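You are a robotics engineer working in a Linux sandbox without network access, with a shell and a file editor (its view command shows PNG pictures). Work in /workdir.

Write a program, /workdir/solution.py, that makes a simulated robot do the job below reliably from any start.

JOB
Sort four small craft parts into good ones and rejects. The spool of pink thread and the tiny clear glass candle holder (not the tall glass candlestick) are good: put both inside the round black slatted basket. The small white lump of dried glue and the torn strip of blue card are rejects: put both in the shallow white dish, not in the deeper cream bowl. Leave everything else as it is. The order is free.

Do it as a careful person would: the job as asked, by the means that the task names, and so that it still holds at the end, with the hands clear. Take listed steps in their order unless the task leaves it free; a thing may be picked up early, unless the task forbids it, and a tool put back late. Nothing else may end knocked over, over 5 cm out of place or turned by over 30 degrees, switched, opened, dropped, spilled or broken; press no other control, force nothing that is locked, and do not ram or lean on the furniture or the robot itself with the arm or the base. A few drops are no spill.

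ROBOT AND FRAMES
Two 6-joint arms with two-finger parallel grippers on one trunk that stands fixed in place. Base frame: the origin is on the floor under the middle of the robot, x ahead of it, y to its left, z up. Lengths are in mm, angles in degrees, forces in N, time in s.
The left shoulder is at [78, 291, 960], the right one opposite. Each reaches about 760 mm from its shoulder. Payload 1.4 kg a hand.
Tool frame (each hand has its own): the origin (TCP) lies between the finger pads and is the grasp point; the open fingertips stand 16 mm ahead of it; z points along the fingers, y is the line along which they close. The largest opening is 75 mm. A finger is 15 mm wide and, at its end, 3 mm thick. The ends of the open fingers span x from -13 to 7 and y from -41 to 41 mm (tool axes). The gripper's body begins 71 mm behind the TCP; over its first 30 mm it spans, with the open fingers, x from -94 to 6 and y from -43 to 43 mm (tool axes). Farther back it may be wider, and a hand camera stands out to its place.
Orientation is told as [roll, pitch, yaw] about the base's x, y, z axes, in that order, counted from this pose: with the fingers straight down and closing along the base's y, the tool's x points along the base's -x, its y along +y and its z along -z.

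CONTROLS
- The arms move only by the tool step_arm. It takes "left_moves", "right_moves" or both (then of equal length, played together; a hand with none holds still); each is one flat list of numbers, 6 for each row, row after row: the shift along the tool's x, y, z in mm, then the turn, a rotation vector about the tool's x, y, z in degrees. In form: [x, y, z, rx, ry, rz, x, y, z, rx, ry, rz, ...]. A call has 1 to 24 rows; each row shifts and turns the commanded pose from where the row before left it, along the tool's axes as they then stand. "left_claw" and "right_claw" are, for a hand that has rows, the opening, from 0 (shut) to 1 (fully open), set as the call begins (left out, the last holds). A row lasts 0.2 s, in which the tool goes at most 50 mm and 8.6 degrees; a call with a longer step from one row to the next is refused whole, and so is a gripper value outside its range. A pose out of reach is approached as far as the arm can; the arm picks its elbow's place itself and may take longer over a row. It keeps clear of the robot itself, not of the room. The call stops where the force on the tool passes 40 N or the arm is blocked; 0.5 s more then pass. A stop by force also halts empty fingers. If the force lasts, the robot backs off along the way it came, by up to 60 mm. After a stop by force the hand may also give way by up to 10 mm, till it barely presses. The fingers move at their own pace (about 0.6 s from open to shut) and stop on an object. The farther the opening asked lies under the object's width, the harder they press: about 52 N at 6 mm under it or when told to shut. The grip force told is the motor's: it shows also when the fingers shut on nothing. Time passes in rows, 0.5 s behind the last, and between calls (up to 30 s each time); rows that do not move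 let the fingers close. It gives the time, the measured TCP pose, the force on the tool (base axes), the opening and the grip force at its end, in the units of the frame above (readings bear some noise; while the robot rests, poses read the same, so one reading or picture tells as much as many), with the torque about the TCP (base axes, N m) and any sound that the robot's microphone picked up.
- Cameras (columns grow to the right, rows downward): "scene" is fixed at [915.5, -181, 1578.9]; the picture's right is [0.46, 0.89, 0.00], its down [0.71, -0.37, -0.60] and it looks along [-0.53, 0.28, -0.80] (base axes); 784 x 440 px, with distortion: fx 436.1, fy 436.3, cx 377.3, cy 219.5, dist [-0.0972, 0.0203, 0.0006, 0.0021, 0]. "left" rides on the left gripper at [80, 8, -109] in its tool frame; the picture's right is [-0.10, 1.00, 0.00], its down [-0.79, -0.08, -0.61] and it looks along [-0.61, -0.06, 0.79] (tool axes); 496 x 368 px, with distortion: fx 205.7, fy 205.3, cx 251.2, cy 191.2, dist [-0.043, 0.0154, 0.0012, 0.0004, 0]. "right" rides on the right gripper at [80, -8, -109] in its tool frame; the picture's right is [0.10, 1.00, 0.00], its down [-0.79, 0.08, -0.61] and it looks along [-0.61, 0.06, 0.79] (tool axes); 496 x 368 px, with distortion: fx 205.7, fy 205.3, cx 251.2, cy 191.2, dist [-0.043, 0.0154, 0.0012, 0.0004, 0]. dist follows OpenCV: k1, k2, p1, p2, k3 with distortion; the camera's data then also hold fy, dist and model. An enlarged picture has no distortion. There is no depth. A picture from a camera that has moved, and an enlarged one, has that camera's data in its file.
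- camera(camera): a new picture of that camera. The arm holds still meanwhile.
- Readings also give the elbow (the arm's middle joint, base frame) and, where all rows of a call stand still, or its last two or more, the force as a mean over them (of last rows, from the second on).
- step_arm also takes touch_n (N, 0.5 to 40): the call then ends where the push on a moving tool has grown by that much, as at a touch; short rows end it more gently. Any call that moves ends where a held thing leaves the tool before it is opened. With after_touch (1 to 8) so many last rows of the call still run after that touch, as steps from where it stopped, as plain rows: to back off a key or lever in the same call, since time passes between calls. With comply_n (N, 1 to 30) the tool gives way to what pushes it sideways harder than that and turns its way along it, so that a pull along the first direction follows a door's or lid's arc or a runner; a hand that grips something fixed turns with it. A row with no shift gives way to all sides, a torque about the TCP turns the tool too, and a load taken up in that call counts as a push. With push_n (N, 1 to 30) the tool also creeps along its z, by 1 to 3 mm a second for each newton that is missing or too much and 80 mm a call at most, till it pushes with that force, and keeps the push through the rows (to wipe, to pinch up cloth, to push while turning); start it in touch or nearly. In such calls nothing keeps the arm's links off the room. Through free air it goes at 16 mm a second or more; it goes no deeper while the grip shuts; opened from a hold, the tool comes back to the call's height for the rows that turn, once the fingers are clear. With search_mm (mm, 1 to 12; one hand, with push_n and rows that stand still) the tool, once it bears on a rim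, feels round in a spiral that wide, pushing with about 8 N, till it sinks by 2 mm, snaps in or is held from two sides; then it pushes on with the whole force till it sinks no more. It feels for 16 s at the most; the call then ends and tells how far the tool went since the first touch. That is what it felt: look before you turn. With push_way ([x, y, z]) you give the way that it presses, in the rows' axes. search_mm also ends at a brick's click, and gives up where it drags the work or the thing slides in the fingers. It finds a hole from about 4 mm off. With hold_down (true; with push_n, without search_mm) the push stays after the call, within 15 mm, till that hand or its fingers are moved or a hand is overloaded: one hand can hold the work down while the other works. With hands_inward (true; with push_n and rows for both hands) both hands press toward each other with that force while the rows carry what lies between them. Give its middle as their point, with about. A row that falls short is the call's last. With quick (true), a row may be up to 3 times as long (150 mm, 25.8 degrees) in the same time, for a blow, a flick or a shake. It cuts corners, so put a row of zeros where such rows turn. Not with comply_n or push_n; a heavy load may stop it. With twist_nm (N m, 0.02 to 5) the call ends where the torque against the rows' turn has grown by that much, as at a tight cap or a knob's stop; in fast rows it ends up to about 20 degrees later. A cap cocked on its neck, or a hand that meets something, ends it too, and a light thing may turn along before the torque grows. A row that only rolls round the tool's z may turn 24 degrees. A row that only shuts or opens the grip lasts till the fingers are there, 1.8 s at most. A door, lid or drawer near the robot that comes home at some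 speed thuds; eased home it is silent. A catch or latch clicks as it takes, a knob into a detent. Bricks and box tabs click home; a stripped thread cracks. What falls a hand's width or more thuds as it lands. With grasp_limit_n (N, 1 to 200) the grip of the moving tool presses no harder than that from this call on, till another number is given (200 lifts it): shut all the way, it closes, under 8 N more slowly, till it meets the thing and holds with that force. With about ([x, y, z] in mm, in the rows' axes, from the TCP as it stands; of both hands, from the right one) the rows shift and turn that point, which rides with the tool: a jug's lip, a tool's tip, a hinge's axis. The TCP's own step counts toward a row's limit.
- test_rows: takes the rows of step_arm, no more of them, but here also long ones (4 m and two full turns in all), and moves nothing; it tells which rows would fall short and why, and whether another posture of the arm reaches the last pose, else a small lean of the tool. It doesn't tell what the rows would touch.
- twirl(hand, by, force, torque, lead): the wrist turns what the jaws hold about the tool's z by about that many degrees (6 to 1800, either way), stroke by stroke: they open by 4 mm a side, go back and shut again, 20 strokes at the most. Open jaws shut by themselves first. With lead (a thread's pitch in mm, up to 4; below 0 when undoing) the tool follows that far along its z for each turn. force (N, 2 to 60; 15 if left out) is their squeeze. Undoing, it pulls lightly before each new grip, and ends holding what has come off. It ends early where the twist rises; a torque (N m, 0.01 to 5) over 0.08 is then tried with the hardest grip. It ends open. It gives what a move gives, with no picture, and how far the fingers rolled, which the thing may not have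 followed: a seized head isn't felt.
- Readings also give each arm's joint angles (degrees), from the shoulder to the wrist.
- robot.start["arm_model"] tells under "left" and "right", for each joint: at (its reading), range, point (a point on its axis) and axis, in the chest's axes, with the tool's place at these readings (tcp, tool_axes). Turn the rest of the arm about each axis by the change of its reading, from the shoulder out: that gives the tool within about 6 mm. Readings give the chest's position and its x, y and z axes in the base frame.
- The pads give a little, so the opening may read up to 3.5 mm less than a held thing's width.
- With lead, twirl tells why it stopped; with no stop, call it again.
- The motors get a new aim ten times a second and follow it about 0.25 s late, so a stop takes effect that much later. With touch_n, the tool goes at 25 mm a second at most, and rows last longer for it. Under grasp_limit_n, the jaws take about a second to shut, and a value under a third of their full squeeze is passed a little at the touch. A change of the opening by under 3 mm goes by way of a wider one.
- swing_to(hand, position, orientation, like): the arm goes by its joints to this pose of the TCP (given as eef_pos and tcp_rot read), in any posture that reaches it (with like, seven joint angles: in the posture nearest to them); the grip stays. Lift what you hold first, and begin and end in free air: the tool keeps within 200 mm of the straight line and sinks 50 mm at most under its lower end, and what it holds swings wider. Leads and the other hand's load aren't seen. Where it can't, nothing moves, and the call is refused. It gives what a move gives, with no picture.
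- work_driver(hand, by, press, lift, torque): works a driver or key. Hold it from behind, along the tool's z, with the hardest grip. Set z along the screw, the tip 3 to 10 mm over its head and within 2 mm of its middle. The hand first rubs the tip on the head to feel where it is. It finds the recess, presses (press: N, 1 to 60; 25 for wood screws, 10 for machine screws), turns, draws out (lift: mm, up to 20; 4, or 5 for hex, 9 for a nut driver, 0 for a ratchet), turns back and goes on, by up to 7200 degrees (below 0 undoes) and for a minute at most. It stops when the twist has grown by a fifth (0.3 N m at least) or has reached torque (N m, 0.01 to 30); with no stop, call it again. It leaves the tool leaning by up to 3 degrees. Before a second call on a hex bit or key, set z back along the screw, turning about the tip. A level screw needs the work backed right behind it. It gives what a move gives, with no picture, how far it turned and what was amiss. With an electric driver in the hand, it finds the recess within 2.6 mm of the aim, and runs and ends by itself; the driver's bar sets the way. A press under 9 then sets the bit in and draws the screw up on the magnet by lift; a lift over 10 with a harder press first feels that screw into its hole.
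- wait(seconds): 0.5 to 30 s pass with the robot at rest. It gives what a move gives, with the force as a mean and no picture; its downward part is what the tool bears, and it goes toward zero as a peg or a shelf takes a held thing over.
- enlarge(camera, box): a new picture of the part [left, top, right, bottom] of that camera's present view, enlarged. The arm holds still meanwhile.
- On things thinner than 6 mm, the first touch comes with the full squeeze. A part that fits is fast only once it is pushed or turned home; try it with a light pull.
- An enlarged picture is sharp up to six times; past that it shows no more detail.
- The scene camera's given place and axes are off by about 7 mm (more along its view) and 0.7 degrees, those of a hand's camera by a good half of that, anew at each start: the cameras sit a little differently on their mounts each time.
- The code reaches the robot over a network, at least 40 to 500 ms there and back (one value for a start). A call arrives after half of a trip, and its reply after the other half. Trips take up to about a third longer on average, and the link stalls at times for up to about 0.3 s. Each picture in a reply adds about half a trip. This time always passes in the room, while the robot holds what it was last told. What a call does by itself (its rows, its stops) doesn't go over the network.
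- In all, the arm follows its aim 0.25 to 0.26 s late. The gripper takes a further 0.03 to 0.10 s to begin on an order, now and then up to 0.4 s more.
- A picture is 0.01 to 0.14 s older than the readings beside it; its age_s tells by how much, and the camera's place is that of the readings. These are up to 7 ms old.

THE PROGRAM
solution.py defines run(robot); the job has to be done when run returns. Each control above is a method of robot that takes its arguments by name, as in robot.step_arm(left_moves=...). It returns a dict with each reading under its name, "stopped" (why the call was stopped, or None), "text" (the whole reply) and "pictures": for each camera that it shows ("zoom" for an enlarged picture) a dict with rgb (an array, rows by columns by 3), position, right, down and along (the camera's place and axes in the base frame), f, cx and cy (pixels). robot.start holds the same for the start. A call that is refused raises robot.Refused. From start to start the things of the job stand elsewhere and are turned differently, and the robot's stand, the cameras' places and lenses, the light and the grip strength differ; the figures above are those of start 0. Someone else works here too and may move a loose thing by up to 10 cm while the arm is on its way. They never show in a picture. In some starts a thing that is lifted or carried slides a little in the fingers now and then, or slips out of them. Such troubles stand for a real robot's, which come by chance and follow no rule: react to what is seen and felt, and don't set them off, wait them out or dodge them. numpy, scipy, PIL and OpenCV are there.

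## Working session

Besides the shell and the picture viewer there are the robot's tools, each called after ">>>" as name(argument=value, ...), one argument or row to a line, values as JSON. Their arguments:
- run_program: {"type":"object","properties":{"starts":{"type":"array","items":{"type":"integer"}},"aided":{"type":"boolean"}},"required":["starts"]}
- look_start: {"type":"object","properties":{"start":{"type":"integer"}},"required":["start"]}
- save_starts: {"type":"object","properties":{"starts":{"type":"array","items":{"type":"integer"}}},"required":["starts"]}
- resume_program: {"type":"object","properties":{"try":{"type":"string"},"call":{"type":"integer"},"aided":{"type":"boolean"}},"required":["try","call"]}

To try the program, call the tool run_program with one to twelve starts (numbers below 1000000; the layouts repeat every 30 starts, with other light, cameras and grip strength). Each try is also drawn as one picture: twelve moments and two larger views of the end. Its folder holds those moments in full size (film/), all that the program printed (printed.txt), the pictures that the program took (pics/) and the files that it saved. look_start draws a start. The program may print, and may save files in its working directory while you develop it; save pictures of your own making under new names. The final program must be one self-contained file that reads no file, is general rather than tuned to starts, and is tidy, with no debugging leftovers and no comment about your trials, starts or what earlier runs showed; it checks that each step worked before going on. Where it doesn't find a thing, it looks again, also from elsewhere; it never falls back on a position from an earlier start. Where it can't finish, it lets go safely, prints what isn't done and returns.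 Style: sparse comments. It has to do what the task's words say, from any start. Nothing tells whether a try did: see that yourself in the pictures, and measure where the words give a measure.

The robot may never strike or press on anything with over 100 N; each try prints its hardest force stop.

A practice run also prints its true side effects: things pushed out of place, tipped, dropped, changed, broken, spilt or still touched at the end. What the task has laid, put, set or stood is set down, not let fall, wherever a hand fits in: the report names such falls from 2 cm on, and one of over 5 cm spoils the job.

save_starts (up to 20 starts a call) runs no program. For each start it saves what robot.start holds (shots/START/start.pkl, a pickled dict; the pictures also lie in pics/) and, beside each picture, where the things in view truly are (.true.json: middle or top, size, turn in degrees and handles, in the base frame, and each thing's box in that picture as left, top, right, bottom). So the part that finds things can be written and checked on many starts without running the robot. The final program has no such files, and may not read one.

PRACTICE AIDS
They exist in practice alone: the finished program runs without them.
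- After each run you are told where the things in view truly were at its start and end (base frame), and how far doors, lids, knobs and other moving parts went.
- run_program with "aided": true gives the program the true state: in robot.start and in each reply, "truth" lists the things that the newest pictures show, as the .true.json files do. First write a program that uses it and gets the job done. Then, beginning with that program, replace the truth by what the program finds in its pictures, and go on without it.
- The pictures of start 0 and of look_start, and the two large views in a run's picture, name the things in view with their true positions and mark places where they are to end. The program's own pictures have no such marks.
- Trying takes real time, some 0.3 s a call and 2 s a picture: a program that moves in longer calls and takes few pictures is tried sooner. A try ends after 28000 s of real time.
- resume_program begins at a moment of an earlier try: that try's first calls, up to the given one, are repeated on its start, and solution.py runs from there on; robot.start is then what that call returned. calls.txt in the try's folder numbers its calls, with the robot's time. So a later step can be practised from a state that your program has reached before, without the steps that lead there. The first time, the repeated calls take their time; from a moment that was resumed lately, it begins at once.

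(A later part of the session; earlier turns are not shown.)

```bash
cd /workdir && wc -l src/*.py && cat src/a_geometry.py src/b_arm.py
```

```text
  177 src/a_geometry.py
  172 src/b_arm.py
  233 src/c_view.py
   50 src/d_find.py
  165 src/d_parts.py
  176 src/e_plan.py
  447 src/f_job.py
  146 src/z_dev.py
 1566 total
"""Sorts four craft parts: spool and candle holder into the basket, glue lump and card into the dish."""
import copy

import cv2
import numpy as np
from scipy.optimize import least_squares
from scipy.spatial.transform import Rotation

TABLE = 750.0
UP = np.array([0.0, 0.0, 1.0])
DOWN = np.diag([-1.0, 1.0, -1.0])

GOALS = {"glass": "basket", "spool": "basket", "card": "dish", "glue": "dish"}
LOW_PARTS = ("card", "glue")
SIGNS = {"glass": "busy", "spool": "pink", "card": "blue", "glue": "pale"}
LEAST_SCORE = {"glass": 0.52, "spool": 0.6, "card": 0.62, "glue": 0.69}
SHADED_SCORE = {"glass": 0.5, "spool": 0.4, "card": 0.4, "glue": 0.4}
LEAST_AREA = {"glass": 65, "spool": 130, "card": 300, "glue": 350}
OPENING = {"spool": 54, "glass": 56, "card": 42, "glue": 64}
SQUEEZE = {"spool": 18, "glass": 18, "card": 3, "glue": 14}
WIDTH = {"spool": (21, 46), "glass": (22, 38), "card": (6, 21), "glue": (26, 46)}
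REACH = {"part": 780, "dish": 750, "basket": 850}
HIGH_LOOK, LOW_LOOK = 70, 34
SHOVE = 95

# Openings at which the fingers meet an upright card: high on its slopes, and at its feet.
CARD_SLOPE, CARD_FOOT = 10.5, (15.5, 18.5)

# Places for the hand camera to search, as radius and bearing from the arm's base.
STATIONS = ((560, 35), (560, 15), (420, 15), (420, 37), (420, 59), (560, 55), (690, 30), (700, 12))

# Grip height on the part and its place ahead of the TCP, each for a near and a far goal.
GRIP_AT = {"spool": ((32, 40), (2, 4)), "glass": ((23, 28), (2, 7)),
           "card": ((5, 5), (11, 11)), "glue": ((5, 5), (10, 10))}

# Container walls as (radius, height) of foot and rim, and their half thickness.
WALLS = {"basket": ((59.5, 4.0), (77.0, 72.7), 3.3), "dish": ((32.0, 5.0), (54.0, 23.0), 1.0)}

UPPER_ARM, FOREARM, WRIST, HAND, HAND_OFFSET, SHOULDER_OFFSET = 264.0, 252.2, 73.8, 166.7, 44.0, 20.0
ELBOW_ZERO = 13.8
FULL_GAP = 75.0
CAMERA = np.array([80.0, -8.0, -109.0])
TRUNK_FRONT, TRUNK_TOP = 196.0, 880.0
SCALE = 1.5


def turn(degrees):
    return Rotation.from_rotvec(degrees, degrees=True).as_matrix()


def rotvec(matrix):
    return Rotation.from_matrix(matrix).as_rotvec(degrees=True)


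def attitude(heading, tilt, lean=0.0):
    """Tool axes with the fingers tilted from straight down toward the heading, and leant to its left."""
    angles = np.stack(np.broadcast_arrays(heading, lean, -np.asarray(tilt)), -1)
    return Rotation.from_euler("ZXY", angles, degrees=True).as_matrix() @ DOWN


def level(degrees):
    a = np.radians(degrees)
    return np.stack([np.cos(a), np.sin(a), 0 * a], -1)


def bearing(v):
    return np.degrees(np.arctan2(v[..., 1], v[..., 0]))


def wrap(angle, period=360):
    return (angle + period / 2) % period - period / 2


def norm(v):
    return np.linalg.norm(v, axis=-1)


def ramp(values, low, high):
    return np.clip((values - low) / (high - low), 0, 1)


def grid(*axes):
    return [a.ravel().astype(float) for a in np.meshgrid(*axes, indexing="ij")]


def alike(a, b):
    return norm(a[0] - b[0]) < 20 and norm(rotvec(a[1] @ b[1].T)) < 14


def carried(p, R, points):
    return p[..., None, :] + points @ np.swapaxes(R, -1, -2)


def revolve(profile, n=24):
    return np.vstack([r * level(np.arange(n) * 360 / n) + z * UP for r, z in profile])


def lay(spool):
    return spool[:, [2, 0, 1]] + [-21.5, 0, 14]


BALL = revolve([(0.5, -0.87), (0.87, -0.5), (1, 0), (0.87, 0.5), (0.5, 0.87), (0, 1)], 10)
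SPOOL = [revolve([(r, low), (r, high)]) for r, low, high in ((12.5, 4, 39), (14, 0, 4), (14, 39, 43))]

# The glue lump as balls (x, y, z, radius) and strings; it is gripped securely only across its y.
LOBES = np.array([(3, 11, 8, 5), (7.5, -11.5, 6.5, 5), (-6.5, -4.5, 2.5, 8), (-9, 8.5, 4.5, 6),
                  (5.5, 0, 3.5, 9), (-11.5, 1, 3, 5), (-1, -9, 4.5, 4)])
STRINGS = np.array([[(15, -1, 12.5), (-17.5, 18, 20)], [(20, -3.5, 7.5), (2, -4, 18.5)]])
OVERTURNED = np.diag([1, -1, -1]) @ turn([0, 15, 0])

SHAPES = {
    "spool": revolve([(14, 0), (14, 43)]),
    "glass": revolve([(13.5, 0), (16, 28)]),
    "glue": revolve([(12, 0), (17, 6), (10, 16)], 16),
    "card": np.array([(x, y, z) for x in np.linspace(-34.5, 34.5, 7) for y, z in ((-9, 0), (9, 0), (0, 17.5))]),
    "dish": revolve([(32, 0), (54.8, 22.7), (54.1, 24)], 72),
    "basket": revolve([(59.2, 0), (60.4, 12.5), (76.8, 68.2), (77.3, 70.2), (76.3, 72.4), (74.3, 73.2)], 72),
}


class Thing:
    def __init__(self, kind, xy, yaw=0.0, lying=False, floor=0.0, score=1.0):
        self.kind, self.yaw, self.lying, self.score = kind, yaw, lying, score
        self.at = np.array([xy[0], xy[1], TABLE + floor])
        self.shape = lay(SHAPES[kind]) if lying and kind == "spool" else SHAPES[kind]
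        self.over_rim = None

    def points(self, body=None):
        return carried(self.at, turn(self.yaw * UP), self.shape if body is None else body)

    def holds(self, other):
        return norm((other.at - self.at)[:2]) < WALLS[self.kind][1][0] - 6

    def surface(self, points):
        """Height of a container's inside under the points."""
        (r0, z0), (r1, z1), thickness = WALLS[self.kind]
        return TABLE + np.interp(norm((points - self.at)[..., :2]) + 2 * thickness, [r0, r1], [z0, z1])

    def distance(self, points):
        d = points - self.at
        if self.kind in WALLS:
            (r0, z0), (r1, z1), thickness = WALLS[self.kind]
            r, z = np.hypot(d[..., 0], d[..., 1]) - r0, d[..., 2] - z0
            t = np.clip((r * (r1 - r0) + z * (z1 - z0)) / ((r1 - r0) ** 2 + (z1 - z0) ** 2), 0, 1)
            wall = np.hypot(r - t * (r1 - r0), z - t * (z1 - z0))
            beneath = (z < z1 - z0) & (z * (r1 - r0) < r * (z1 - z0)) & (r > 0)
            return np.where(beneath, np.maximum(r - (r1 - r0), -wall), wall) - thickness
        length, radius, height = self.shape.max(0)
        along = np.maximum(np.abs(d @ level(self.yaw)) - (length - radius), 0)
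        beside, over = np.hypot(along, d @ level(self.yaw + 90)) - radius, d[..., 2] - height
        return np.where(np.minimum(beside, over) > 0, np.hypot(beside, over), np.maximum(beside, over))


def finger_points(gap, side):
    points = []
    for s in np.arange(0, 73, 4.8):
        back = max(-5 - 1.15 * s, -94)
        for x in np.linspace(7, back, 2 + int(s // 25)):
            for y in (0, np.interp(s, [0, 26, 56, 72], [3, 7.5, 20, 26])):
                points.append((x, side * (gap / 2 + y), 16 - s))
    return np.array(points)


def body_points(gap):
    return np.column_stack(grid([-94, -45, 7], np.linspace(-1, 1, 7) * max(43, gap / 2 + 26), [-56, -72, -90]))


def hand_points(gap):
    camera = np.column_stack(grid([73, 85, 97], [-18, 2], [-129, -117, -104]))
    stalk = np.column_stack(grid(np.arange(-10, 75, 12), [-8], [-114]))
    wrist = revolve([(32, -120), (36, -170)], 8) - [HAND_OFFSET, 0, 0]
    return np.vstack([finger_points(gap, -1), finger_points(gap, 1), body_points(gap), camera, stalk, wrist])


def clearance(points, obstacles):
    gaps = [thing.distance(points).min(-1) for thing in obstacles]
    return np.min(gaps + [np.full(points.shape[:-2], 1e3)], axis=0)


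class Arm:
    """One arm. Poses are given in the frame of the map; `shift` and `twist` lead there from the readings."""

    def __init__(self, robot, side):
        self.robot, self.side, self.state = robot, side, robot.start
        foot = robot.start["arm_model"][side]["point"][0]
        self.base = np.array(robot.start["chest position"]) + [foot[0], foot[1], 0]
        self.shift, self.twist = np.zeros(3), np.zeros(3)
        self.aim, self.dropped = self.reading(), False

    def reading(self):
        R = Rotation.from_euler("xyz", self.state[self.side + "_tcp_rot"], degrees=True).as_matrix()
        return np.array(self.state[self.side + "_eef_pos"], float), R @ DOWN

    def pose(self):
        p, R = self.reading()
        return p + self.shift, turn(self.twist) @ R

    @property
    def gap(self):
        return self.state[self.side + "_finger_gap"]

    def as_read(self, p, R):
        return p - self.shift, turn(-self.twist) @ R

    def joints(self, p, R):
        """Swing, shoulder, elbow bend, wrist tilt, yaw and roll for a pose as read, and the arm's stretch."""
        x, y, z = R[..., 0], R[..., 1], R[..., 2]
        w = p - HAND_OFFSET * x - HAND * z - self.base
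        swing = bearing(w)
        out, left = level(swing), level(swing + 90)
        tilt = np.arctan2((z * out).sum(-1), -z[..., 2])
        yaw = np.arcsin(np.clip((z * left).sum(-1), -1, 1))
        back = -np.cos(tilt)[..., None] * out - np.sin(tilt)[..., None] * UP
        roll = np.arctan2((y * back).sum(-1), (x * back).sum(-1))
        r = norm(w[..., :2]) - SHOULDER_OFFSET - WRIST * np.sin(tilt)
        h = w[..., 2] + WRIST * np.cos(tilt)
        stretch = np.hypot(r, h)
        bend = np.arccos(np.clip((stretch ** 2 - UPPER_ARM ** 2 - FOREARM ** 2) / (2 * UPPER_ARM * FOREARM), -1, 1))
        shoulder = np.arctan2(r, h) - np.arctan2(FOREARM * np.sin(bend), UPPER_ARM + FOREARM * np.cos(bend))
        return np.stack([swing, *np.degrees([shoulder, bend, tilt, yaw, roll])], -1), stretch

    def forward(self, q):
        swing, shoulder, bend, tilt, yaw, roll = q
        a, b, c = np.radians([shoulder, shoulder + bend, 180 - tilt])
        r = SHOULDER_OFFSET + UPPER_ARM * np.sin(a) + FOREARM * np.sin(b) + WRIST * np.sin(c)
        h = UPPER_ARM * np.cos(a) + FOREARM * np.cos(b) + WRIST * np.cos(c)
        R = Rotation.from_euler("ZYX", [swing, -tilt, yaw], degrees=True).as_matrix() @ turn(roll * UP) @ DOWN
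        return self.base + r * level(swing) + h * UP + R @ [HAND_OFFSET, 0, HAND], R

    def reaches(self, p, R, slack=3.0, bent=0.0):
        p, R = self.as_read(p, R)
        q, stretch = self.joints(p, R)
        pitch = 180 - ELBOW_ZERO - q[..., 1] - q[..., 2] - q[..., 3]
        camera = p + R @ CAMERA
        off_trunk = np.maximum(camera[..., 0] - TRUNK_FRONT, camera[..., 2] - TRUNK_TOP) > 2 * slack
        return ((stretch < 515.5 - slack - bent) & (q[..., 2] < 150) & (np.abs(pitch) < 87 - slack)
                & (np.abs(q[..., 4]) < 80) & (np.abs(q[..., 5]) < 117 - slack) & off_trunk)

    def above(self, p, R, height):
        """The pose so much higher, tilted outward as far as the reach demands."""
        p = p + height * UP
        axis = level(bearing(p - self.base) - 90)
        for extra in np.arange(0, 40, 1.5):
            if self.reaches(p, turn(extra * axis) @ R, bent=min(height / 5, 5)):
                return p, turn(extra * axis) @ R
        while not self.reaches(p, R) and norm((p - self.base)[:2]) > 300:
            p = p - 5 * level(bearing(p - self.base))
        return p, R

    @staticmethod
    def line(start, end, pace):
        (p0, R0), (p1, R1) = start, end
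        w = rotvec(R1 @ R0.T)
        n = int(max(norm(p1 - p0) / pace, norm(w) / 6)) + 1
        return [(p0 + (p1 - p0) * t, turn(w * t) @ R0) for t in np.arange(1, n + 1) / n]

    def arc(self, start, end, pace):
        q0, q1 = (self.joints(*self.as_read(*pose))[0] for pose in (start, end))
        n = int(1.3 * len(self.line(start, end, pace))) + 1
        poses = [self.forward(q0 + (q1 - q0) * t) for t in np.arange(1, n + 1) / n]
        return [(p + self.shift, turn(self.twist) @ R) for p, R in poses]

    def step(self, poses, **options):
        """One call through the poses as read; false where it ended early."""
        rows = []
        for (p0, R0), (p1, R1) in zip([self.aim] + poses, poses):
            rows += [*(R0.T @ (p1 - p0)), *rotvec(R0.T @ R1)]
        self.state = self.robot.step_arm(**{self.side + "_moves": [float(v) for v in rows]}, **options)
        self.dropped |= "left the tool" in self.state["text"]
        ended = bool(self.state["stopped"]) or "out of reach" in self.state["text"]
        self.aim = self.reading() if ended or norm(poses[-1][0] - self.reading()[0]) > 35 else poses[-1]
        return not ended

    def play(self, path, **options):
        poses = [self.aim]
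        for pose in path:
            poses += self.line(poses[-1], self.as_read(*pose), 45)
        return all(self.step(poses[i:i + 24], **options) for i in range(1, len(poses), 24))

    def commanded(self):
        return self.aim[0] + self.shift, turn(self.twist) @ self.aim[1]

    def move(self, p, R, pace=20, **options):
        return self.play(self.line(self.commanded(), (p, R), pace), **options)

    def steer(self, p, R, pace=8):
        """Moves to the pose, allowing for the way the soft joints trail their command at present."""
        now, aim = self.pose(), self.commanded()
        lag, twist = aim[0] - now[0], rotvec(aim[1] @ now[1].T)
        target = p + lag * min(1, 22 / (norm(lag) + 1e-6)), turn(twist * min(1, 2 / (norm(twist) + 1e-6))) @ R
        for _ in range(20):
            if not self.reaches(*target, slack=0):
                target = target[0] - level(bearing(p - self.base)), target[1]
        return self.move(*target, pace=pace)

    def descend(self, p, R, heights, slack=9):
        """Comes down to the pose in stages; false if the hand is held up by more than the slack."""
        for height in heights:
            stage, tolerance = self.above(p, R, height), 2 if height == heights[-1] else 7
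            for _ in range(2):
                if not self.steer(*stage):
                    return False
                miss = self.pose()[0] - stage[0]
                if max(norm(miss[:2]), miss[2]) < tolerance:
                    break
            if miss[2] > slack:
                return False
        return True

    def land(self):
        """Lowers the fingertips until the table stops them; gives how much higher it is than mapped."""
        p, R = self.commanded()
        for depth in range(4, 33, 4):
            before = self.pose()[0][2]
            self.move(p - depth * UP, R, pace=4)
            now = self.pose()[0][2]
            if before - now < 1.5 and now - (p[2] - depth) > 7:
                break
        return carried(*self.pose(), hand_points(self.gap))[:, 2].min() - TABLE - 1

    def ease(self, top, widest=0.0):
        """Raises the hand gently to that height, or only as far as the fingers need to close to that opening."""
        for _ in range(9):
            if self.gap > widest and self.pose()[0][2] < top:
                p, R = self.commanded()
                self.move(p + 3.5 * UP, R, pace=2)
        self.rest()

    def squeeze(self, gap, widest, force):
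        """Closes the fingers, easing them up while the table or its edge holds them wider; true if it did."""
        self.grip(gap, 7, grasp_limit_n=force)
        if held_back := self.gap > widest:
            self.ease(self.pose()[0][2] + 3.5, widest)
        return held_back

    def grip(self, gap, rows=1, **options):
        self.step([self.aim] * rows, **{self.side + "_claw": float(np.clip(gap / FULL_GAP, 0, 1))}, **options)

    def rest(self):
        self.step([self.aim])

    def tucked(self, swing=None):
        swing = self.joints(*self.reading())[0][0] if swing is None else swing
        return self.base + 195 * level(swing) + 35 * UP, attitude(swing, 5)

    def park(self):
        """Folds the arm and swings it out to the side, clear of the table and of the scene camera's view."""
        folded, aside = self.tucked(), self.tucked(85 * np.sign(self.base[1]))
        self.play(self.arc(self.commanded(), folded, 35) + self.arc(folded, aside, 35))
```

```bash
cd /workdir && cat src/c_view.py src/d_find.py
```

```text
def sample(image, uv):
    count = uv.size // 2
    rows = np.zeros((count // 1024 + 1, 1024, 2), np.float32)
    rows.reshape(-1, 2)[:count] = uv.reshape(-1, 2)
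    values = cv2.remap(image, rows, None, cv2.INTER_LINEAR, borderMode=cv2.BORDER_CONSTANT)
    return values.reshape((-1,) + image.shape[2:])[:count].reshape(uv.shape[:-1] + image.shape[2:])


def blur(image, sigma):
    return cv2.GaussianBlur(image, (0, 0), sigma)


def disc(radius):
    size = 2 * int(round(radius)) + 1
    return cv2.getStructuringElement(cv2.MORPH_ELLIPSE, (size, size))


class View:
    """A picture with its camera."""

    def __init__(self, picture):
        self.rgb = np.asarray(picture["rgb"])
        self.position = np.array(picture["position"], float)
        self.axes = self.stated = np.array([picture["right"], picture["down"], picture["along"]], float)
        self.f = np.array([picture["f"], picture.get("fy", picture["f"])])
        self.centre = np.array([picture["cx"], picture["cy"]])
        self.dist = picture.get("dist", np.zeros(5))
        self.size = np.array(self.rgb.shape[1::-1])
        self.clear = np.zeros(self.rgb.shape[:2], np.float32)
        self.clear[4:-4, 4:-4] = 1

    def moved(self, pivot, twist, shift):
        view, Q = copy.copy(self), turn(twist)
        view.position, view.axes = pivot + shift + Q @ (self.position - pivot), self.axes @ Q.T
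        return view

    def enlarged(self, picture):
        """An enlarged picture of the same camera, placed and masked as this one is."""
        view = View(picture)
        view.position, view.axes = self.position, view.axes @ self.stated.T @ self.axes
        pixels = np.stack(np.meshgrid(*map(np.arange, view.size)), -1)
        view.clear *= sample(self.clear, self.project(self.position + view.ray(pixels))) > 0.99
        return view

    def patch(self, at, size, along=None):
        """The picture of a camera in the same place that faces the point, at a fixed scale there."""
        view, half = copy.copy(self), int(size * SCALE / 2)
        along = at - self.position if along is None else along
        right = np.cross(self.axes[1], along)
        view.axes = np.array([axis / norm(axis) for axis in (right, np.cross(along, right), along)])
        view.f, view.dist = np.full(2, SCALE * view.depth(at)), np.zeros(5)
        view.centre = half - SCALE * view.axes[:2] @ (at - self.position)
        offsets = np.stack(np.meshgrid(*[np.arange(-half, half + 1) / SCALE] * 2), -1)
        uv = self.project(at + offsets @ view.axes[:2])
        shrink = self.f[0] / norm(at - self.position) / SCALE
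        view.rgb = sample(blur(self.rgb, 0.4 * shrink) if shrink > 1.5 else self.rgb, uv)
        view.clear = np.float32(sample(self.clear, uv) > 0.99)
        return view

    def ray(self, uv):
        return (uv - self.centre) / self.f @ self.axes[:2] + self.axes[2]

    def ground(self, uv, z):
        """Where the ray through a pixel of an undistorted picture meets that height."""
        ray = self.ray(uv)
        return self.position + ray * (z - self.position[2]) / min(ray[2], -0.05)

    def depth(self, points):
        return (points - self.position) @ self.axes[2]

    def overlooks(self, spots):
        """Those spots of the table that it sees, and not at a grazing angle."""
        steep = (norm(spots - self.position) < 2 * (self.position[2] - TABLE)) & (self.depth(spots) > 40)
        return spots[steep & (np.abs(2 * self.project(spots) / self.size - 1).max(1) < 1.1)]

    def project(self, points):
        d = (points - self.position) @ self.axes.T
        x, y = (np.clip(d[..., i] / np.maximum(d[..., 2], 1e-3), -4, 4) for i in (0, 1))
        k1, k2, p1, p2, _ = self.dist
        r2 = x * x + y * y
        k = 1 + r2 * (k1 + r2 * k2)
        u = x * k + 2 * p1 * x * y + p2 * (r2 + 2 * x * x)
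        v = y * k + 2 * p2 * x * y + p1 * (r2 + 2 * y * y)
        return np.stack([u, v], -1) * self.f + self.centre

    def mask(self, *bodies):
        """The pixels that these convex bodies cover."""
        image = np.zeros(self.clear.shape, np.uint8)
        for points in bodies:
            points = points[self.depth(points) > 5]
            if len(points):
                cv2.fillConvexPoly(image, cv2.convexHull(np.int32(16 * self.project(points))), 1, shift=4)
        return image

    def without(self, bodies, margin):
        view = copy.copy(self)
        for points in bodies:
            width = min(margin * self.f[0] / norm(points - self.position).mean(), 25)
            view.clear = view.clear * (1 - cv2.dilate(self.mask(points), disc(width)))
        return view

    def outline(self, points, spacing):
        """Evenly spaced points on a convex thing's outline, with the outward normals in the picture."""
        points = points[self.depth(points) > 0.3 * norm(points - self.position)]
        if len(points) < 10:
            return np.zeros((0, 3)), np.zeros((0, 2))
        uv = self.project(points)
        ring = cv2.convexHull(uv.astype(np.float32), returnPoints=False)[:, 0]
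        ring = np.append(ring, ring[0])
        run = np.concatenate([[0], np.cumsum(norm(np.diff(points[ring], axis=0)))])
        at = np.arange(0, run[-1], spacing)
        here, ahead = (np.column_stack([np.interp(s, run, c) for c in points[ring].T]) for s in (at, at + 0.5))
        tangent = self.project(ahead) - self.project(here)
        normals = tangent[:, ::-1] * [1, -1] / (norm(tangent)[:, None] + 1e-9)
        return here, normals * np.sign(np.median(((self.project(here) - uv.mean(0)) * normals).sum(1)))

    def relief(self, kind, distance):
        """A picture in which that container is higher than its surroundings."""
        red = np.log(blur(self.rgb[..., 0].astype(np.float32), 0.7) + 12)
        if kind == "dish":
            return red
        return cv2.morphologyEx(-red, cv2.MORPH_CLOSE, disc(min(5 * self.f[0] / distance, 16)))


def edge_points(relief, clear, uv, normals, reach, least):
    """The steepest outward fall near each point, and whether there is one."""
    offsets = np.arange(-reach, reach + 0.01, 0.25)
    line = uv[:, None] + offsets[:, None] * normals[:, None]
    fall = sample(relief, line - normals[:, None]) - sample(relief, line + normals[:, None])
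    fall *= sample(clear, line) > 0.99
    best = (fall * (1 - 0.4 * (offsets / reach) ** 2)).argmax(1)
    rows = np.arange(len(uv))
    return line[rows, best], (fall[rows, best] > least) & (best > 0) & (best < len(offsets) - 1)


def jacobian(function, x):
    base = function(x)
    return np.stack([(function(x + 0.05 * e) - base) / 0.05 for e in np.eye(len(x))], -1)


def align(outlines, place, spread, clear, least=0.12):
    """The parameters x with which `place(x, i, points)` lays each outline i on edges, and how well each matches.

    An outline is a function of x that gives its points and normals, paired with the picture that shows its edges.
    """
    rng = np.random.default_rng(0)
    x = np.zeros(len(spread))
    for scale, width in ((1.2, 3.0), (0.6, 2.5), (0.35, 1.5), (0.2, 1.0)):
        guesses = rng.normal(size=(2500, len(x))) * spread * scale * rng.uniform(0.3, 1, (2500, 1))
        guesses[0] = 0
        score = -0.15 * (((x + guesses) / spread) ** 2).sum(1)
        for i, (curve, relief) in enumerate(outlines):
            points, normals = curve(x)
            if len(points):
                slopes = jacobian(lambda y: place(y, i, points), x)
                uv = place(x, i, points) + np.einsum("nij,tj->tni", slopes, guesses)
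                soft, step = blur(relief, width), 1.3 * width * normals
                fall = np.clip(sample(soft, uv - step) - sample(soft, uv + step), -least, 3 * least) - least
                score += (fall * (sample(clear, uv) > 0.99)).sum(1) / (3 * least)
        x = x + guesses[score.argmax()]
    match = np.zeros(len(outlines))
    for reach in (5, 4, 3, 2.5, 2.5):
        found = []
        for i, (curve, relief) in enumerate(outlines):
            points, normals = curve(x)
            seen = sample(clear, place(x, i, points)) > 0.99 if len(points) else np.zeros(0, bool)
            match[i] = 0
            if seen.sum() >= 20:
                points, normals = points[seen], normals[seen]
                uv = place(x, i, points)
                edges, good = edge_points(relief, clear, uv, normals, reach, least)
                match[i] = (good & (norm(edges - uv) < 1.6)).mean()
                if good.mean() > 0.4:
                    found.append((i, points[good], normals[good], edges[good]))
        if not found:
            break

        def misfit(y):
            # The points of one outline err together, so each outline counts as 20 of them at most.
            gaps = [((place(y, i, P) - edges) * n).sum(1) / (0.3 * reach) for i, P, n, edges in found]
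            terms = [np.sign(g) * np.sqrt(np.log1p(g * g) * min(20 / len(g), 1)) for g in gaps]
            return np.concatenate(terms + [y / spread])

        x = least_squares(misfit, x, max_nfev=15).x
    return x, match


def fit_mount(view, p, R):
    """How far the hand camera sits from its stated place, from the outline of the open fingers."""
    outer = np.array([(7, 40.3, 15), (7, 42.5, 3), (7, 44.7, -10), (7, 57.2, -40)])
    inner = np.array([(-7.5, 38, 15), (-18, 38, 3), (-26, 38, -10)])
    relief = -np.log(blur(view.rgb[..., 0].astype(np.float32), 0.6) + 12)

    def place(x, _, points):
        return view.project(carried(p, R, points - x))

    def finger(side):
        points, normals = [[7.2, 39 * side, 16]], [[0, -1]]
        for edge, outward in ((outer, side), (inner, -side)):
            edge = edge * [1, side, 1]
            for a, b in zip(edge, edge[1:]):
                du, dv = np.diff(place(0, 0, np.array([a, b])), axis=0)[0]
                points += [a + (b - a) * t for t in np.arange(0.06, 1, 0.125)]
                normals += [np.array([dv, -du]) / np.hypot(du, dv) * np.sign(dv) * outward] * 8
        return lambda x: (np.array(points), np.array(normals))

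    x, match = align([(finger(side), relief) for side in (-1, 1)], place, np.full(3, 4.0), view.clear, 0.07)
    return x, match.min()


def fit_containers(view, pivot, containers, spread):
    """The camera's twist and shift that lay the containers on their pictures; their own shifts and matches."""
    def camera(x):
        return view.moved(pivot, x[:3], x[3:6])

    def slide(x, i):
        return np.append(x[6 + 2 * i:8 + 2 * i], 0)

    def place(x, i, points):
        return camera(x).project(points + slide(x, i))

    def curve(i):
        def outline(x):
            points, normals = camera(x).outline(containers[i].points() + slide(x, i), 5)
            sharp = (points[:, 2] > TABLE + 20) | (containers[i].kind == "basket")  # the dish's foot is in its shade
            return points[sharp] - slide(x, i), normals[sharp]
        return outline

    outlines = [(curve(i), view.relief(c.kind, norm(c.at - view.position))) for i, c in enumerate(containers)]
    x, match = align(outlines, place, np.asarray(spread, float), view.clear)
    return x[:3], x[3:6], [slide(x, i) for i in range(len(containers))], match


def peaks(spots, score, count, apart):
    """The best spots that lie at least so far apart."""
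    chosen = []
    score = score.copy()
    while len(chosen) < count and len(score) and score.max() > 0:
        chosen.append(score.argmax())
        score[norm(spots - spots[chosen[-1]]) < apart] = 0
    return chosen


def find_edge(view):
    """The near edge of the table: the direction in which the table lies from it, and its distance from the origin."""
    headings, depths = np.arange(35, 56), np.arange(100, 350, 2)
    along = np.arange(-500, 200, 10)[:, None] * level(headings + 90)[:, None, None]
    spots = depths[:, None, None] * level(headings)[:, None, None] + along + TABLE * UP
    colours = sample(np.log(view.rgb + np.float32(8)), view.project(spots))
    step = np.median(norm(colours[:, 3:] - colours[:, :-3]), axis=2)
    i, j = np.unravel_index(step.argmax(), step.shape)
    return level(headings[i]), depths[j] + 3


def find_container(view, kind, spots):
    """The container among these spots of the table whose outline and colour fit best, or None."""
    radius, height = WALLS[kind][1]
    ring = level(np.arange(0, 360, 7.5))
    spots = view.overlooks(spots)
    if not len(spots):
        return None
    relief = blur(view.relief(kind, np.median(norm(spots - view.position))), 1.0)
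    inner, outer = (view.project(spots[:, None] + r * ring + height * UP) for r in (radius - 5, radius + 6))
    fall = np.clip(sample(relief, inner) - sample(relief, outer), -0.2, 0.3)
    score = (fall * (sample(view.clear, inner) * sample(view.clear, outer) > 0.99)).mean(1)
    found = []
    for i in peaks(spots, score - 0.07, 4, 40):
        thing = Thing(kind, spots[i])
        _, _, slides, match = fit_containers(view, thing.at, [thing], [0.01] * 6 + [5, 5])
        thing.at += slides[0]
        thing.score = match[0] + 2 * score[i]
        if match[0] < 0.7:
            continue
        if kind == "dish":
            inside = view.project(thing.at + revolve([(45, 15), (25, 5)]))
            colours = sample(view.rgb, inside)[sample(view.clear, inside) > 0.99]
            red, _, blue = (np.median(colours, axis=0) if len(colours) else np.zeros(3)) + 10.0
            thing.score += np.log(blue / 200) + 2 * min(np.log(blue / red), -0.15)
        if thing.score > 0.3:
            found.append(thing)
    return max(found, key=lambda thing: thing.score, default=None)
```

```bash
cd /workdir && cat src/d_parts.py src/e_plan.py
```

```text
def channels(patch):
    return np.log(blur(patch.rgb.astype(np.float32), 0.8) + 8).transpose(2, 0, 1)


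def glitter(image, usable):
    """Fine detail that runs in all directions, as the facets of glass show it."""
    detail = blur(np.abs(image - blur(image, 2.5)), 1.2)
    grain = np.percentile(detail[usable], 30) if usable.any() else 1.0
    detail = ramp(detail, 1.5 * grain + 0.003, 3 * grain + 0.04) * usable
    angle = 2 * np.arctan2(*np.gradient(image))
    cos, sin, total = (blur(np.float32(detail * v), 3.5 * SCALE) for v in (np.cos(angle), np.sin(angle), 1))
    return detail * ramp(np.hypot(cos, sin) / (total + 0.01), 0.85, 0.55)


def cues(patch):
    """For each sign of a part, how strongly each pixel shows it."""
    red, green, blue = channels(patch)
    seen = patch.clear > 0
    grey = np.where(seen, patch.rgb[..., 1], np.median(patch.rgb[..., 1][seen])).astype(np.uint8)
    light = green - np.log(cv2.medianBlur(grey, 85) + np.float32(8))
    foreign = (np.hypot(red - green - 0.22, blue - green + 0.14) > 0.21) | (light > 0.5) | (light < -0.9)
    solid = cv2.morphologyEx(np.uint8(foreign | ~seen), cv2.MORPH_OPEN, disc(2.5 * SCALE))
    bare = (cv2.dilate(solid, disc(3 * SCALE)) == 0) & seen
    signs = {
        "pink": ramp(red + blue - 2 * green, 0.3, 0.5) * ramp(red - green, 0.3, 0.45) * ramp(red - green, 1.1, 0.9),
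        "blue": ramp(blue - red, -0.15, 0.1) * ramp(red, 5.4, 5.1),
        "pale": ramp(light, 0.1, 0.5) * ramp(red - green, 0.42, 0.3) * ramp(blue - green, 0.1, 0),
        "thin": ramp(cv2.morphologyEx(green, cv2.MORPH_TOPHAT, disc(4)), 0.03, 0.2),
        "busy": np.where(bare, glitter(green, bare), 0.3),
    }
    signs = {name: np.float32(np.where(seen, image, 0.3)) for name, image in signs.items()}
    return signs | {"vivid": np.float32(ramp(red - green, 0.45, 0.55) * seen)}


def around(mask, near, far):
    distance = cv2.distanceTransform(1 - mask, cv2.DIST_L2, 3) / SCALE
    return np.uint8((distance > near) & (distance < far))


def pattern(patch, part):
    """What a part shows in a patch, as terms of weight, sign and mask."""
    def mask(*bodies):
        return patch.mask(*map(part.points, bodies))

    def contrast(weight, sign, inside, near=0.5, far=6):
        return [(weight, sign, inside), (-weight, sign, around(inside, near, far))]

    if part.kind == "card":
        return contrast(1, "blue", mask(part.shape), far=9)
    if part.kind == "spool":
        thread, *ends = (lay(body) if part.lying else body for body in SPOOL)
        end = mask(min(ends, key=lambda body: norm(part.points(body).mean(0) - patch.position)))
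        return contrast(0.8, "pink", mask(thread) & ~end, far=9) + [(0.25, "pale", end)]
    if part.kind == "glue":
        lobes = [lobe[:3] + lobe[3] * BALL for lobe in LOBES]
        if part.lying:
            whole = mask(*(lobe @ OVERTURNED + 12 * UP for lobe in lobes))
            terms = contrast(0.93, "pale", whole)
        else:
            strings = mask(*(np.vstack([a + 0.6 * BALL, b + 0.6 * BALL]) for a, b in STRINGS))
            whole = strings | mask(*lobes)
            terms = contrast(0.7, "pale", whole) + contrast(0.7, "thin", strings, 0.7, 3)
        return terms + [(-1.2, "vivid", around(whole, 0, 7))]
    whole = mask(revolve([(14.5, 0), (17.5, 27)]))
    rim, foot = (mask(revolve([(r, z)])) - mask(revolve([(r - 4.5, z)])) for r, z in ((17.5, 26), (14.5, 2)))
    return [(0.6, "busy", whole), (0.7, "busy", rim | foot), (-1.3, "busy", around(whole, 1, 8)), (-0.6, "pale", whole)]


def fit_part(view, guess, turns, lying=False):
    """The part's best place within about 15 mm of the guess, scored by how well it matches there."""
    middle = guess.at + guess.shape[:, 2].mean() * UP
    patch = view.patch(middle, 130 if guess.kind == "card" else 110)
    best = Thing(guess.kind, guess.at, score=0)
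    if patch.clear.mean() < 0.2:
        return best
    signs, trim = cues(patch), int(15 * SCALE)

    def mean(image, mask):
        mask = np.float32(mask[trim:-trim, trim:-trim])
        return cv2.matchTemplate(image, mask, cv2.TM_CCORR) / max(mask.sum(), 150)

    for yaw in turns:
        part = Thing(guess.kind, guess.at, yaw, lying, guess.at[2] - TABLE)
        score = sum(weight * mean(signs[sign], mask) for weight, sign, mask in pattern(patch, part))
        _, part.score, _, where = cv2.minMaxLoc(score)
        part.at = part.at + patch.ground(patch.centre + where - trim, middle[2]) - middle
        best = part if part.score > best.score else best
    return best


def match_part(view, guess, handled=False):
    """The part near the guess, in the turn and posture that match best."""
    turns = np.arange(0, 360, 5) if guess.kind == "glue" else np.arange(0, 180, 10)
    part = fit_part(view, guess, turns if guess.kind in LOW_PARTS else [0])
    if guess.kind == "spool" or guess.kind == "glue" and handled:
        lying = fit_part(view, guess, turns, lying=True)
        part = lying if lying.score > part.score + 0.03 else part
    fine = np.arange(-4, 5, 2) if guess.kind in LOW_PARTS or part.lying else np.zeros(1)
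    return fit_part(view, part, part.yaw + fine, part.lying)


def find_parts(view, kind, spots, handled=False):
    """Every likely sighting of that part at these spots of the table."""
    spots = view.overlooks(spots)
    spots = spots[sample(view.clear, view.project(spots + 12 * UP)) > 0.99]
    if len(spots) < 20:
        return []
    plan = view.patch((spots.min(0) + spots.max(0)) / 2 + 12 * UP, np.ptp(spots, axis=0).max() + 60, along=-UP)
    shown = cv2.resize(cues(plan)[SIGNS[kind]], None, fx=0.25, fy=0.25, interpolation=cv2.INTER_AREA)
    score = sample(blur(shown, 2 * SCALE) - 0.7 * blur(shown, 6 * SCALE), plan.project(spots + 12 * UP) / 4)
    return [match_part(view, Thing(kind, spots[i]), handled) for i in peaks(spots, score - 0.17, 5, 35)]


def overhang(view, dish):
    """The share of the card that is seen beyond the rim of the dish, and its bearing unless that is next to none."""
    rim, top = WALLS["dish"][1]
    middle = dish.at + top * UP
    plan = view.patch(middle, 200, along=-UP)
    blue = cv2.morphologyEx(np.uint8(cues(plan)["blue"] > 0.5), cv2.MORPH_OPEN, disc(1.5 * SCALE))
    _, labels = cv2.connectedComponents(blue)
    within = plan.mask(dish.points(revolve([(rim + 2, top)], 72))) > 0
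    card = labels == np.bincount(labels[within], blue[within]).argmax()
    beyond = np.argwhere(card & ~within)[:, ::-1]
    share = len(beyond) / card.sum()
    return share, bearing(plan.ground(beyond.mean(0), middle[2]) - middle) if share > 0.03 else None


def find_inside(view, kind, container):
    """The part as it lies in the container that is its goal, or None."""
    (foot, floor), (rim, top), _ = WALLS[container.kind]
    patch = view.patch(container.at + 15 * UP, 170)
    inside = patch.mask(container.points(revolve([(rim - 7, top)]))) * np.uint8(patch.clear)
    bottom = inside & patch.mask(container.points(revolve([(foot - 2, floor), (foot - 2, floor + 6)])))
    if bottom.sum() < 500:
        return None
    signs, (red, green, blue) = cues(patch), channels(patch)
    red, warm = blur(red, 0.8), blur(red - blue, 0.8)

    def beside(other):
        return 1 - cv2.dilate(cv2.morphologyEx(np.uint8(other), cv2.MORPH_OPEN, disc(2 * SCALE)), disc(4 * SCALE))

    spool = np.uint8((signs["pink"] > 0.5) | (red > np.median(red[bottom > 0]) + 1.2))
    if kind == "glass":
        sparkle = cv2.morphologyEx(red, cv2.MORPH_TOPHAT, disc(5 * SCALE))
        shown = (sparkle + warm - np.median(warm[bottom > 0])) * bottom * beside(spool)
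    elif kind == "spool":
        shown = cv2.erode(spool, disc(3.5 * SCALE)) * inside
    elif kind == "glue":
        shown = glitter(green, inside * beside(signs["blue"] > 0.5) > 0)
    else:
        shown = signs["blue"] * cv2.dilate(inside, disc(5 * SCALE))
    shown = cv2.morphologyEx(np.uint8(shown > 0.5), cv2.MORPH_CLOSE, disc(3 * SCALE))
    window = disc((SHAPES[kind][:, 0].max() + 3) * SCALE)
    _, area, _, where = cv2.minMaxLoc(blur(cv2.filter2D(shown / SCALE ** 2, -1, window), SCALE))
    if area < LEAST_AREA[kind]:
        return None
    part = Thing(kind, patch.ground(np.array(where), TABLE + floor + SHAPES[kind][:, 2].mean()), floor=floor)
    if kind in ("card", "spool"):
        part = match_part(view, part)
    if kind == "card":
        share, part.over_rim = overhang(view, container)
        return part if share < 0.45 else None
    return part if container.holds(part) else None


def cheapest(cost, penalty):
    """The candidate with the least sum of both; the dear penalty is worked out only as far as needed."""
    best, least = None, np.inf
    order = np.argsort(cost)
    for start in range(0, len(order), 200):
        batch = order[start:start + 200]
        if cost[batch[0]] >= least:
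            break
        total = cost[batch] + penalty(batch)
        if total.min() < least:
            best, least = batch[total.argmin()], total.min()
    return best


def crowding(p, R, gap, obstacles, wanted):
    """Penalty for a hand that comes down to these poses with less room than wanted."""
    points = carried(p, R, hand_points(gap))
    room = np.min([clearance(points + lift * UP, obstacles) for lift in (0, 25)], axis=0)
    room = np.minimum(room, points[:, hand_points(gap)[:, 2] < -50, 2].min(1) - TABLE - 12)
    return np.where(room < 0.3 * wanted, np.inf, 25 * np.maximum(1 - room / wanted, 0) ** 2)


def plan_grasp(arm, part, obstacles, goal, failed=(), last=None):
    """Pose and opening with which to take the part, leaning as far as the reach to its goal calls for.

    It shuns the attitudes that have failed, and keeps to the last pose where it can. A card that is hemmed in or
    leans on a rim is taken near its free end.
    """
    outward = bearing(part.at - arm.base)
    distance = norm((goal.at - arm.base)[:2])
    far, shallow = ramp(distance, 590, 680), ramp(distance, 650, 690) * (len(failed) < 3)
    gaps = OPENING[part.kind] - np.array([0, 10])
    height, ahead = (np.interp(shallow, [0, 1], v) for v in GRIP_AT["glue" if part.lying else part.kind])
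    if goal.kind == "dish" or part.lying:
        freedom, ends = 50 if part.kind == "glue" else 30, [0, -23, 23] if part.kind == "card" else [0]
        skew, flip, tilt, lean, gap, end = grid(np.linspace(-1, 1, 11), [0, 180], np.arange(0, 51, 5),
                                                np.arange(-30, 31, 5), gaps, ends)
        heading, at = part.yaw + flip + freedom * skew, part.at + end[:, None] * level(part.yaw)
        cost = 4 * np.abs(skew) + 11 * skew ** 2 + 0.9 * np.abs(lean) + 0.15 * np.abs(tilt - 12 - 13 * far)
        cost += np.abs(end)
    else:
        swing, tilt, lean, gap, extra = grid(np.arange(-100, 101, 10), np.arange(0, 61, 5), np.arange(-20, 21, 10),
                                             gaps, [0, 5])
        heading, ahead, at = outward + swing, ahead + extra[:, None], part.at
        cost = 0.6 * np.abs(lean) + 0.25 * np.abs(tilt - 22 - 23 * far) + 2 * extra
    cost += 0.04 * np.abs(wrap(heading - outward)) + 0.4 * (gaps[0] - gap)
    R = attitude(heading, tilt, lean)
    if last is not None:
        cost += np.clip(norm(rotvec(R @ last[1].T)) - 3, 0, 10)
    cost += sum(5 * (norm(rotvec(R @ other.T)) < 14) for other in failed)
    p = at + height * UP - ahead * R[..., 2]
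    x_up, y_up, z_up = R[:, 2].T
    lowest = p[:, 2] + 16 * z_up + np.minimum(7 * x_up, -5 * x_up) - (gap / 2 + 3) * np.abs(y_up)
    rise = np.maximum(part.at[2] + 1 - lowest, 0)
    p[:, 2] += rise
    cost[~arm.reaches(p, R, slack=1) | (rise > 8)] = np.inf
    cost += 8 * ~arm.reaches(p, R, slack=5)
    swept = np.vstack([finger_points(g, side) for g in np.arange(WIDTH[part.kind][0], gaps[0], 9) for side in (-1, 1)])

    def penalty(i):
        wide, slim = (crowding(p[i], R[i], g, obstacles, 11) for g in gaps)
        aligned = carried(part.at, turn(heading[i, None] * UP), part.shape)  # as the closing fingers turn it
        total = np.where(gap[i] == gaps[0], wide, slim) + 2 * np.maximum(6 - clearance(aligned, obstacles), 0)
        return np.where(clearance(carried(p[i], R[i], swept), obstacles) < 2, np.inf, total)

    best = cheapest(cost, penalty)
    return None if best is None else (p[best], R[best], gap[best])


def plan_stroke(arm, start, shifts, obstacles):
    """Pose and shift with which the shut fingertips go from one of the starts along the shift that belongs to it."""
    way, side, tilt, lean = grid(range(len(start)), np.arange(-180, 180, 15), np.arange(0, 56, 5),
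                                 np.arange(-30, 31, 10))
    shift = shifts[way.astype(int)]
    R = attitude(bearing(shift) + side, tilt, lean)
    p = start[way.astype(int)] - 16 * R[..., 2]
    cost = 0.1 * tilt + 0.2 * np.abs(lean) + 0.2 * np.abs(np.abs(side) - 90) + 0.3 * norm(p + shift - arm.base)
    cost[~(arm.reaches(p, R) & arm.reaches(p + shift, R))] = np.inf

    def penalty(i):
        stroke = np.hstack([carried(p[i] + s * shift[i], R[i], hand_points(0)) for s in np.linspace(0, 1, 7)])
        room = clearance(stroke, obstacles)
        return np.where(room < -8, np.inf, crowding(p[i], R[i], 0, obstacles, 11) + 0.5 * np.maximum(8 - room, 0) ** 2)

    best = cheapest(cost, penalty)
    return None if best is None else (p[best], R[best], shift[best])


def plan_shove(arm, part, obstacles, goal):
    """The stroke over the table that slides a hemmed-in part to where it can be gripped."""
    behind = part.shape[:, 0].max() + 15

    def frees(way):
        track = part.at + np.arange(-behind, SHOVE, 5)[:, None] * way
        if any(norm(track - o.at).min() < WALLS[o.kind][1][0] - 9 for o in obstacles if o.kind in WALLS):
            return False
        ends = (Thing(part.kind, part.at + (SHOVE - lag) * way, part.yaw, part.lying) for lag in (25, 40))
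        return all(clearance(end.points(), obstacles) > -7 and plan_grasp(arm, end, obstacles, goal) for end in ends)

    ways = np.array(list(filter(frees, level(part.yaw + np.arange(0, 360, 180 if part.kind == "card" else 30)))))
    return plan_stroke(arm, part.at - behind * ways + 5 * UP, SHOVE * ways, obstacles) if len(ways) else None


def plan_sweep(arm, dish, side, obstacles):
    """The stroke just over the rim of the dish that brings in what lies on it at that bearing."""
    rim, top = WALLS["dish"][1]
    ways = level(side)[None]
    return plan_stroke(arm, dish.at + (rim + 40) * ways + (top + 10) * UP, -64 * ways, obstacles)


def plan_fetch(arm, card, inward, obstacles):
    """The stroke that pushes the card broadside on, away from the edge of the table."""
    ways = level(card.yaw + 90)[None]
    ways *= np.sign(ways @ inward)
    return plan_stroke(arm, card.at - 26 * ways + 9 * UP, 52 * ways, obstacles)


def plan_release(arm, held, upright, gap, goal, obstacles, blocked, earlier=None):
    """The pose that sets the held points down in the container as low and as upright as the reach allows.

    It shuns the blocked spots. Also gives the search's parameters; handed in as `earlier`, they are only refined.
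    """
    outward = bearing(goal.at - arm.base)
    facing = bearing(upright[:, 1]) - 90
    rng = np.random.default_rng(0)
    middle, scales = ([-10, 0, 0, 5, 10], (1.0, 0.4, 0.15)) if earlier is None else (earlier, (0.12,))
    sorted_parts = [thing for thing in obstacles if thing is not goal and goal.holds(thing)]
    others = [thing for thing in obstacles if thing not in sorted_parts]
    fingers = np.vstack([finger_points(gap, -1), finger_points(gap, 1)])
    aside = 0 if sorted_parts else 12
    off_wall, apart = (9, 14) if goal.kind == "basket" else (6, 6)
    resting = goal.surface(goal.at) + (held @ upright[2]).mean() - (held @ upright[2]).min()
    plan = None
    for scale in scales:
        x = middle + scale * rng.normal(size=(6000, 5)) * [22, 22, 45, 14, 16]
        x[0], x[:, 4] = middle, np.maximum(x[:, 4], 0)
        out, left, swing, tilt, lift = x.T
        R = turn(tilt[:, None] * level(outward - 90)) @ turn((outward + swing - facing)[:, None] * UP) @ upright
        spot = goal.at + out[:, None] * level(outward) + left[:, None] * level(outward + 90)
        p = spot - (R @ held.mean(0))
        points = carried(p, R, held)
        rise = (goal.surface(points) - points[..., 2]).max(1) + lift
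        p, points = p + rise[:, None] * UP, points + rise[:, None, None] * UP
        fall = points[..., 2].mean(1) - resting
        sideways = np.abs(((spot - goal.at) * R[..., 1]).sum(1))
        cost = fall + 2 * np.maximum(fall - 35, 0) + 0.25 * np.abs(tilt) + 0.04 * np.abs(swing)
        cost += 0.8 * np.maximum(aside - sideways, 0) + 0.05 * np.hypot(out, left)
        cost += 0.4 * np.maximum(2 * aside - np.hypot(out, left), 0) * (goal.kind == "basket")
        cost += sum(0.7 * np.maximum(25 - norm((spot - other)[:, :2]), 0) for other in blocked)
        rim = WALLS[goal.kind][1][0] - norm((points - goal.at)[..., :2]).max(1)
        cost += 0.2 * np.maximum(14 - rim, 0) ** 2
        cost[~arm.reaches(p, R, slack=2) | (rim < 7)] = np.inf

        def penalty(i):
            inside = np.concatenate([points[i], carried(p[i], R[i], fingers)], axis=1)
            beside = np.clip(1 - clearance(inside, sorted_parts) / apart, 0, 2)
            return crowding(p[i], R[i], gap, others, off_wall) + 1.3 * apart * beside ** 2

        best = cheapest(cost, penalty)
        if best is not None:
            middle, plan = x[best], (p[best], R[best], x[best])
    return plan


def route(arm, goal, body, obstacles, pace):
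    """A path to the pose that keeps the given points of the hand over everything on the way."""
    path = [arm.commanded()] + arm.arc(arm.commanded(), goal, pace)
    points = carried(np.array([p for p, _ in path]), np.array([R for _, R in path]), body)
    lifts = np.maximum(TABLE + 60 - points[..., 2].min(1), 0)
    for _ in range(15):
        lifts += 8 * (clearance(points + lifts[:, None, None] * UP, obstacles) < 28)
    steps = np.arange(len(path))
    lifts = (lifts - 0.5 * pace * np.maximum(np.abs(steps[:, None] - steps) - 1, 0)).max(1)
    return [arm.above(p, R, lift) for (p, R), lift in zip(path, lifts)] + [goal]
```

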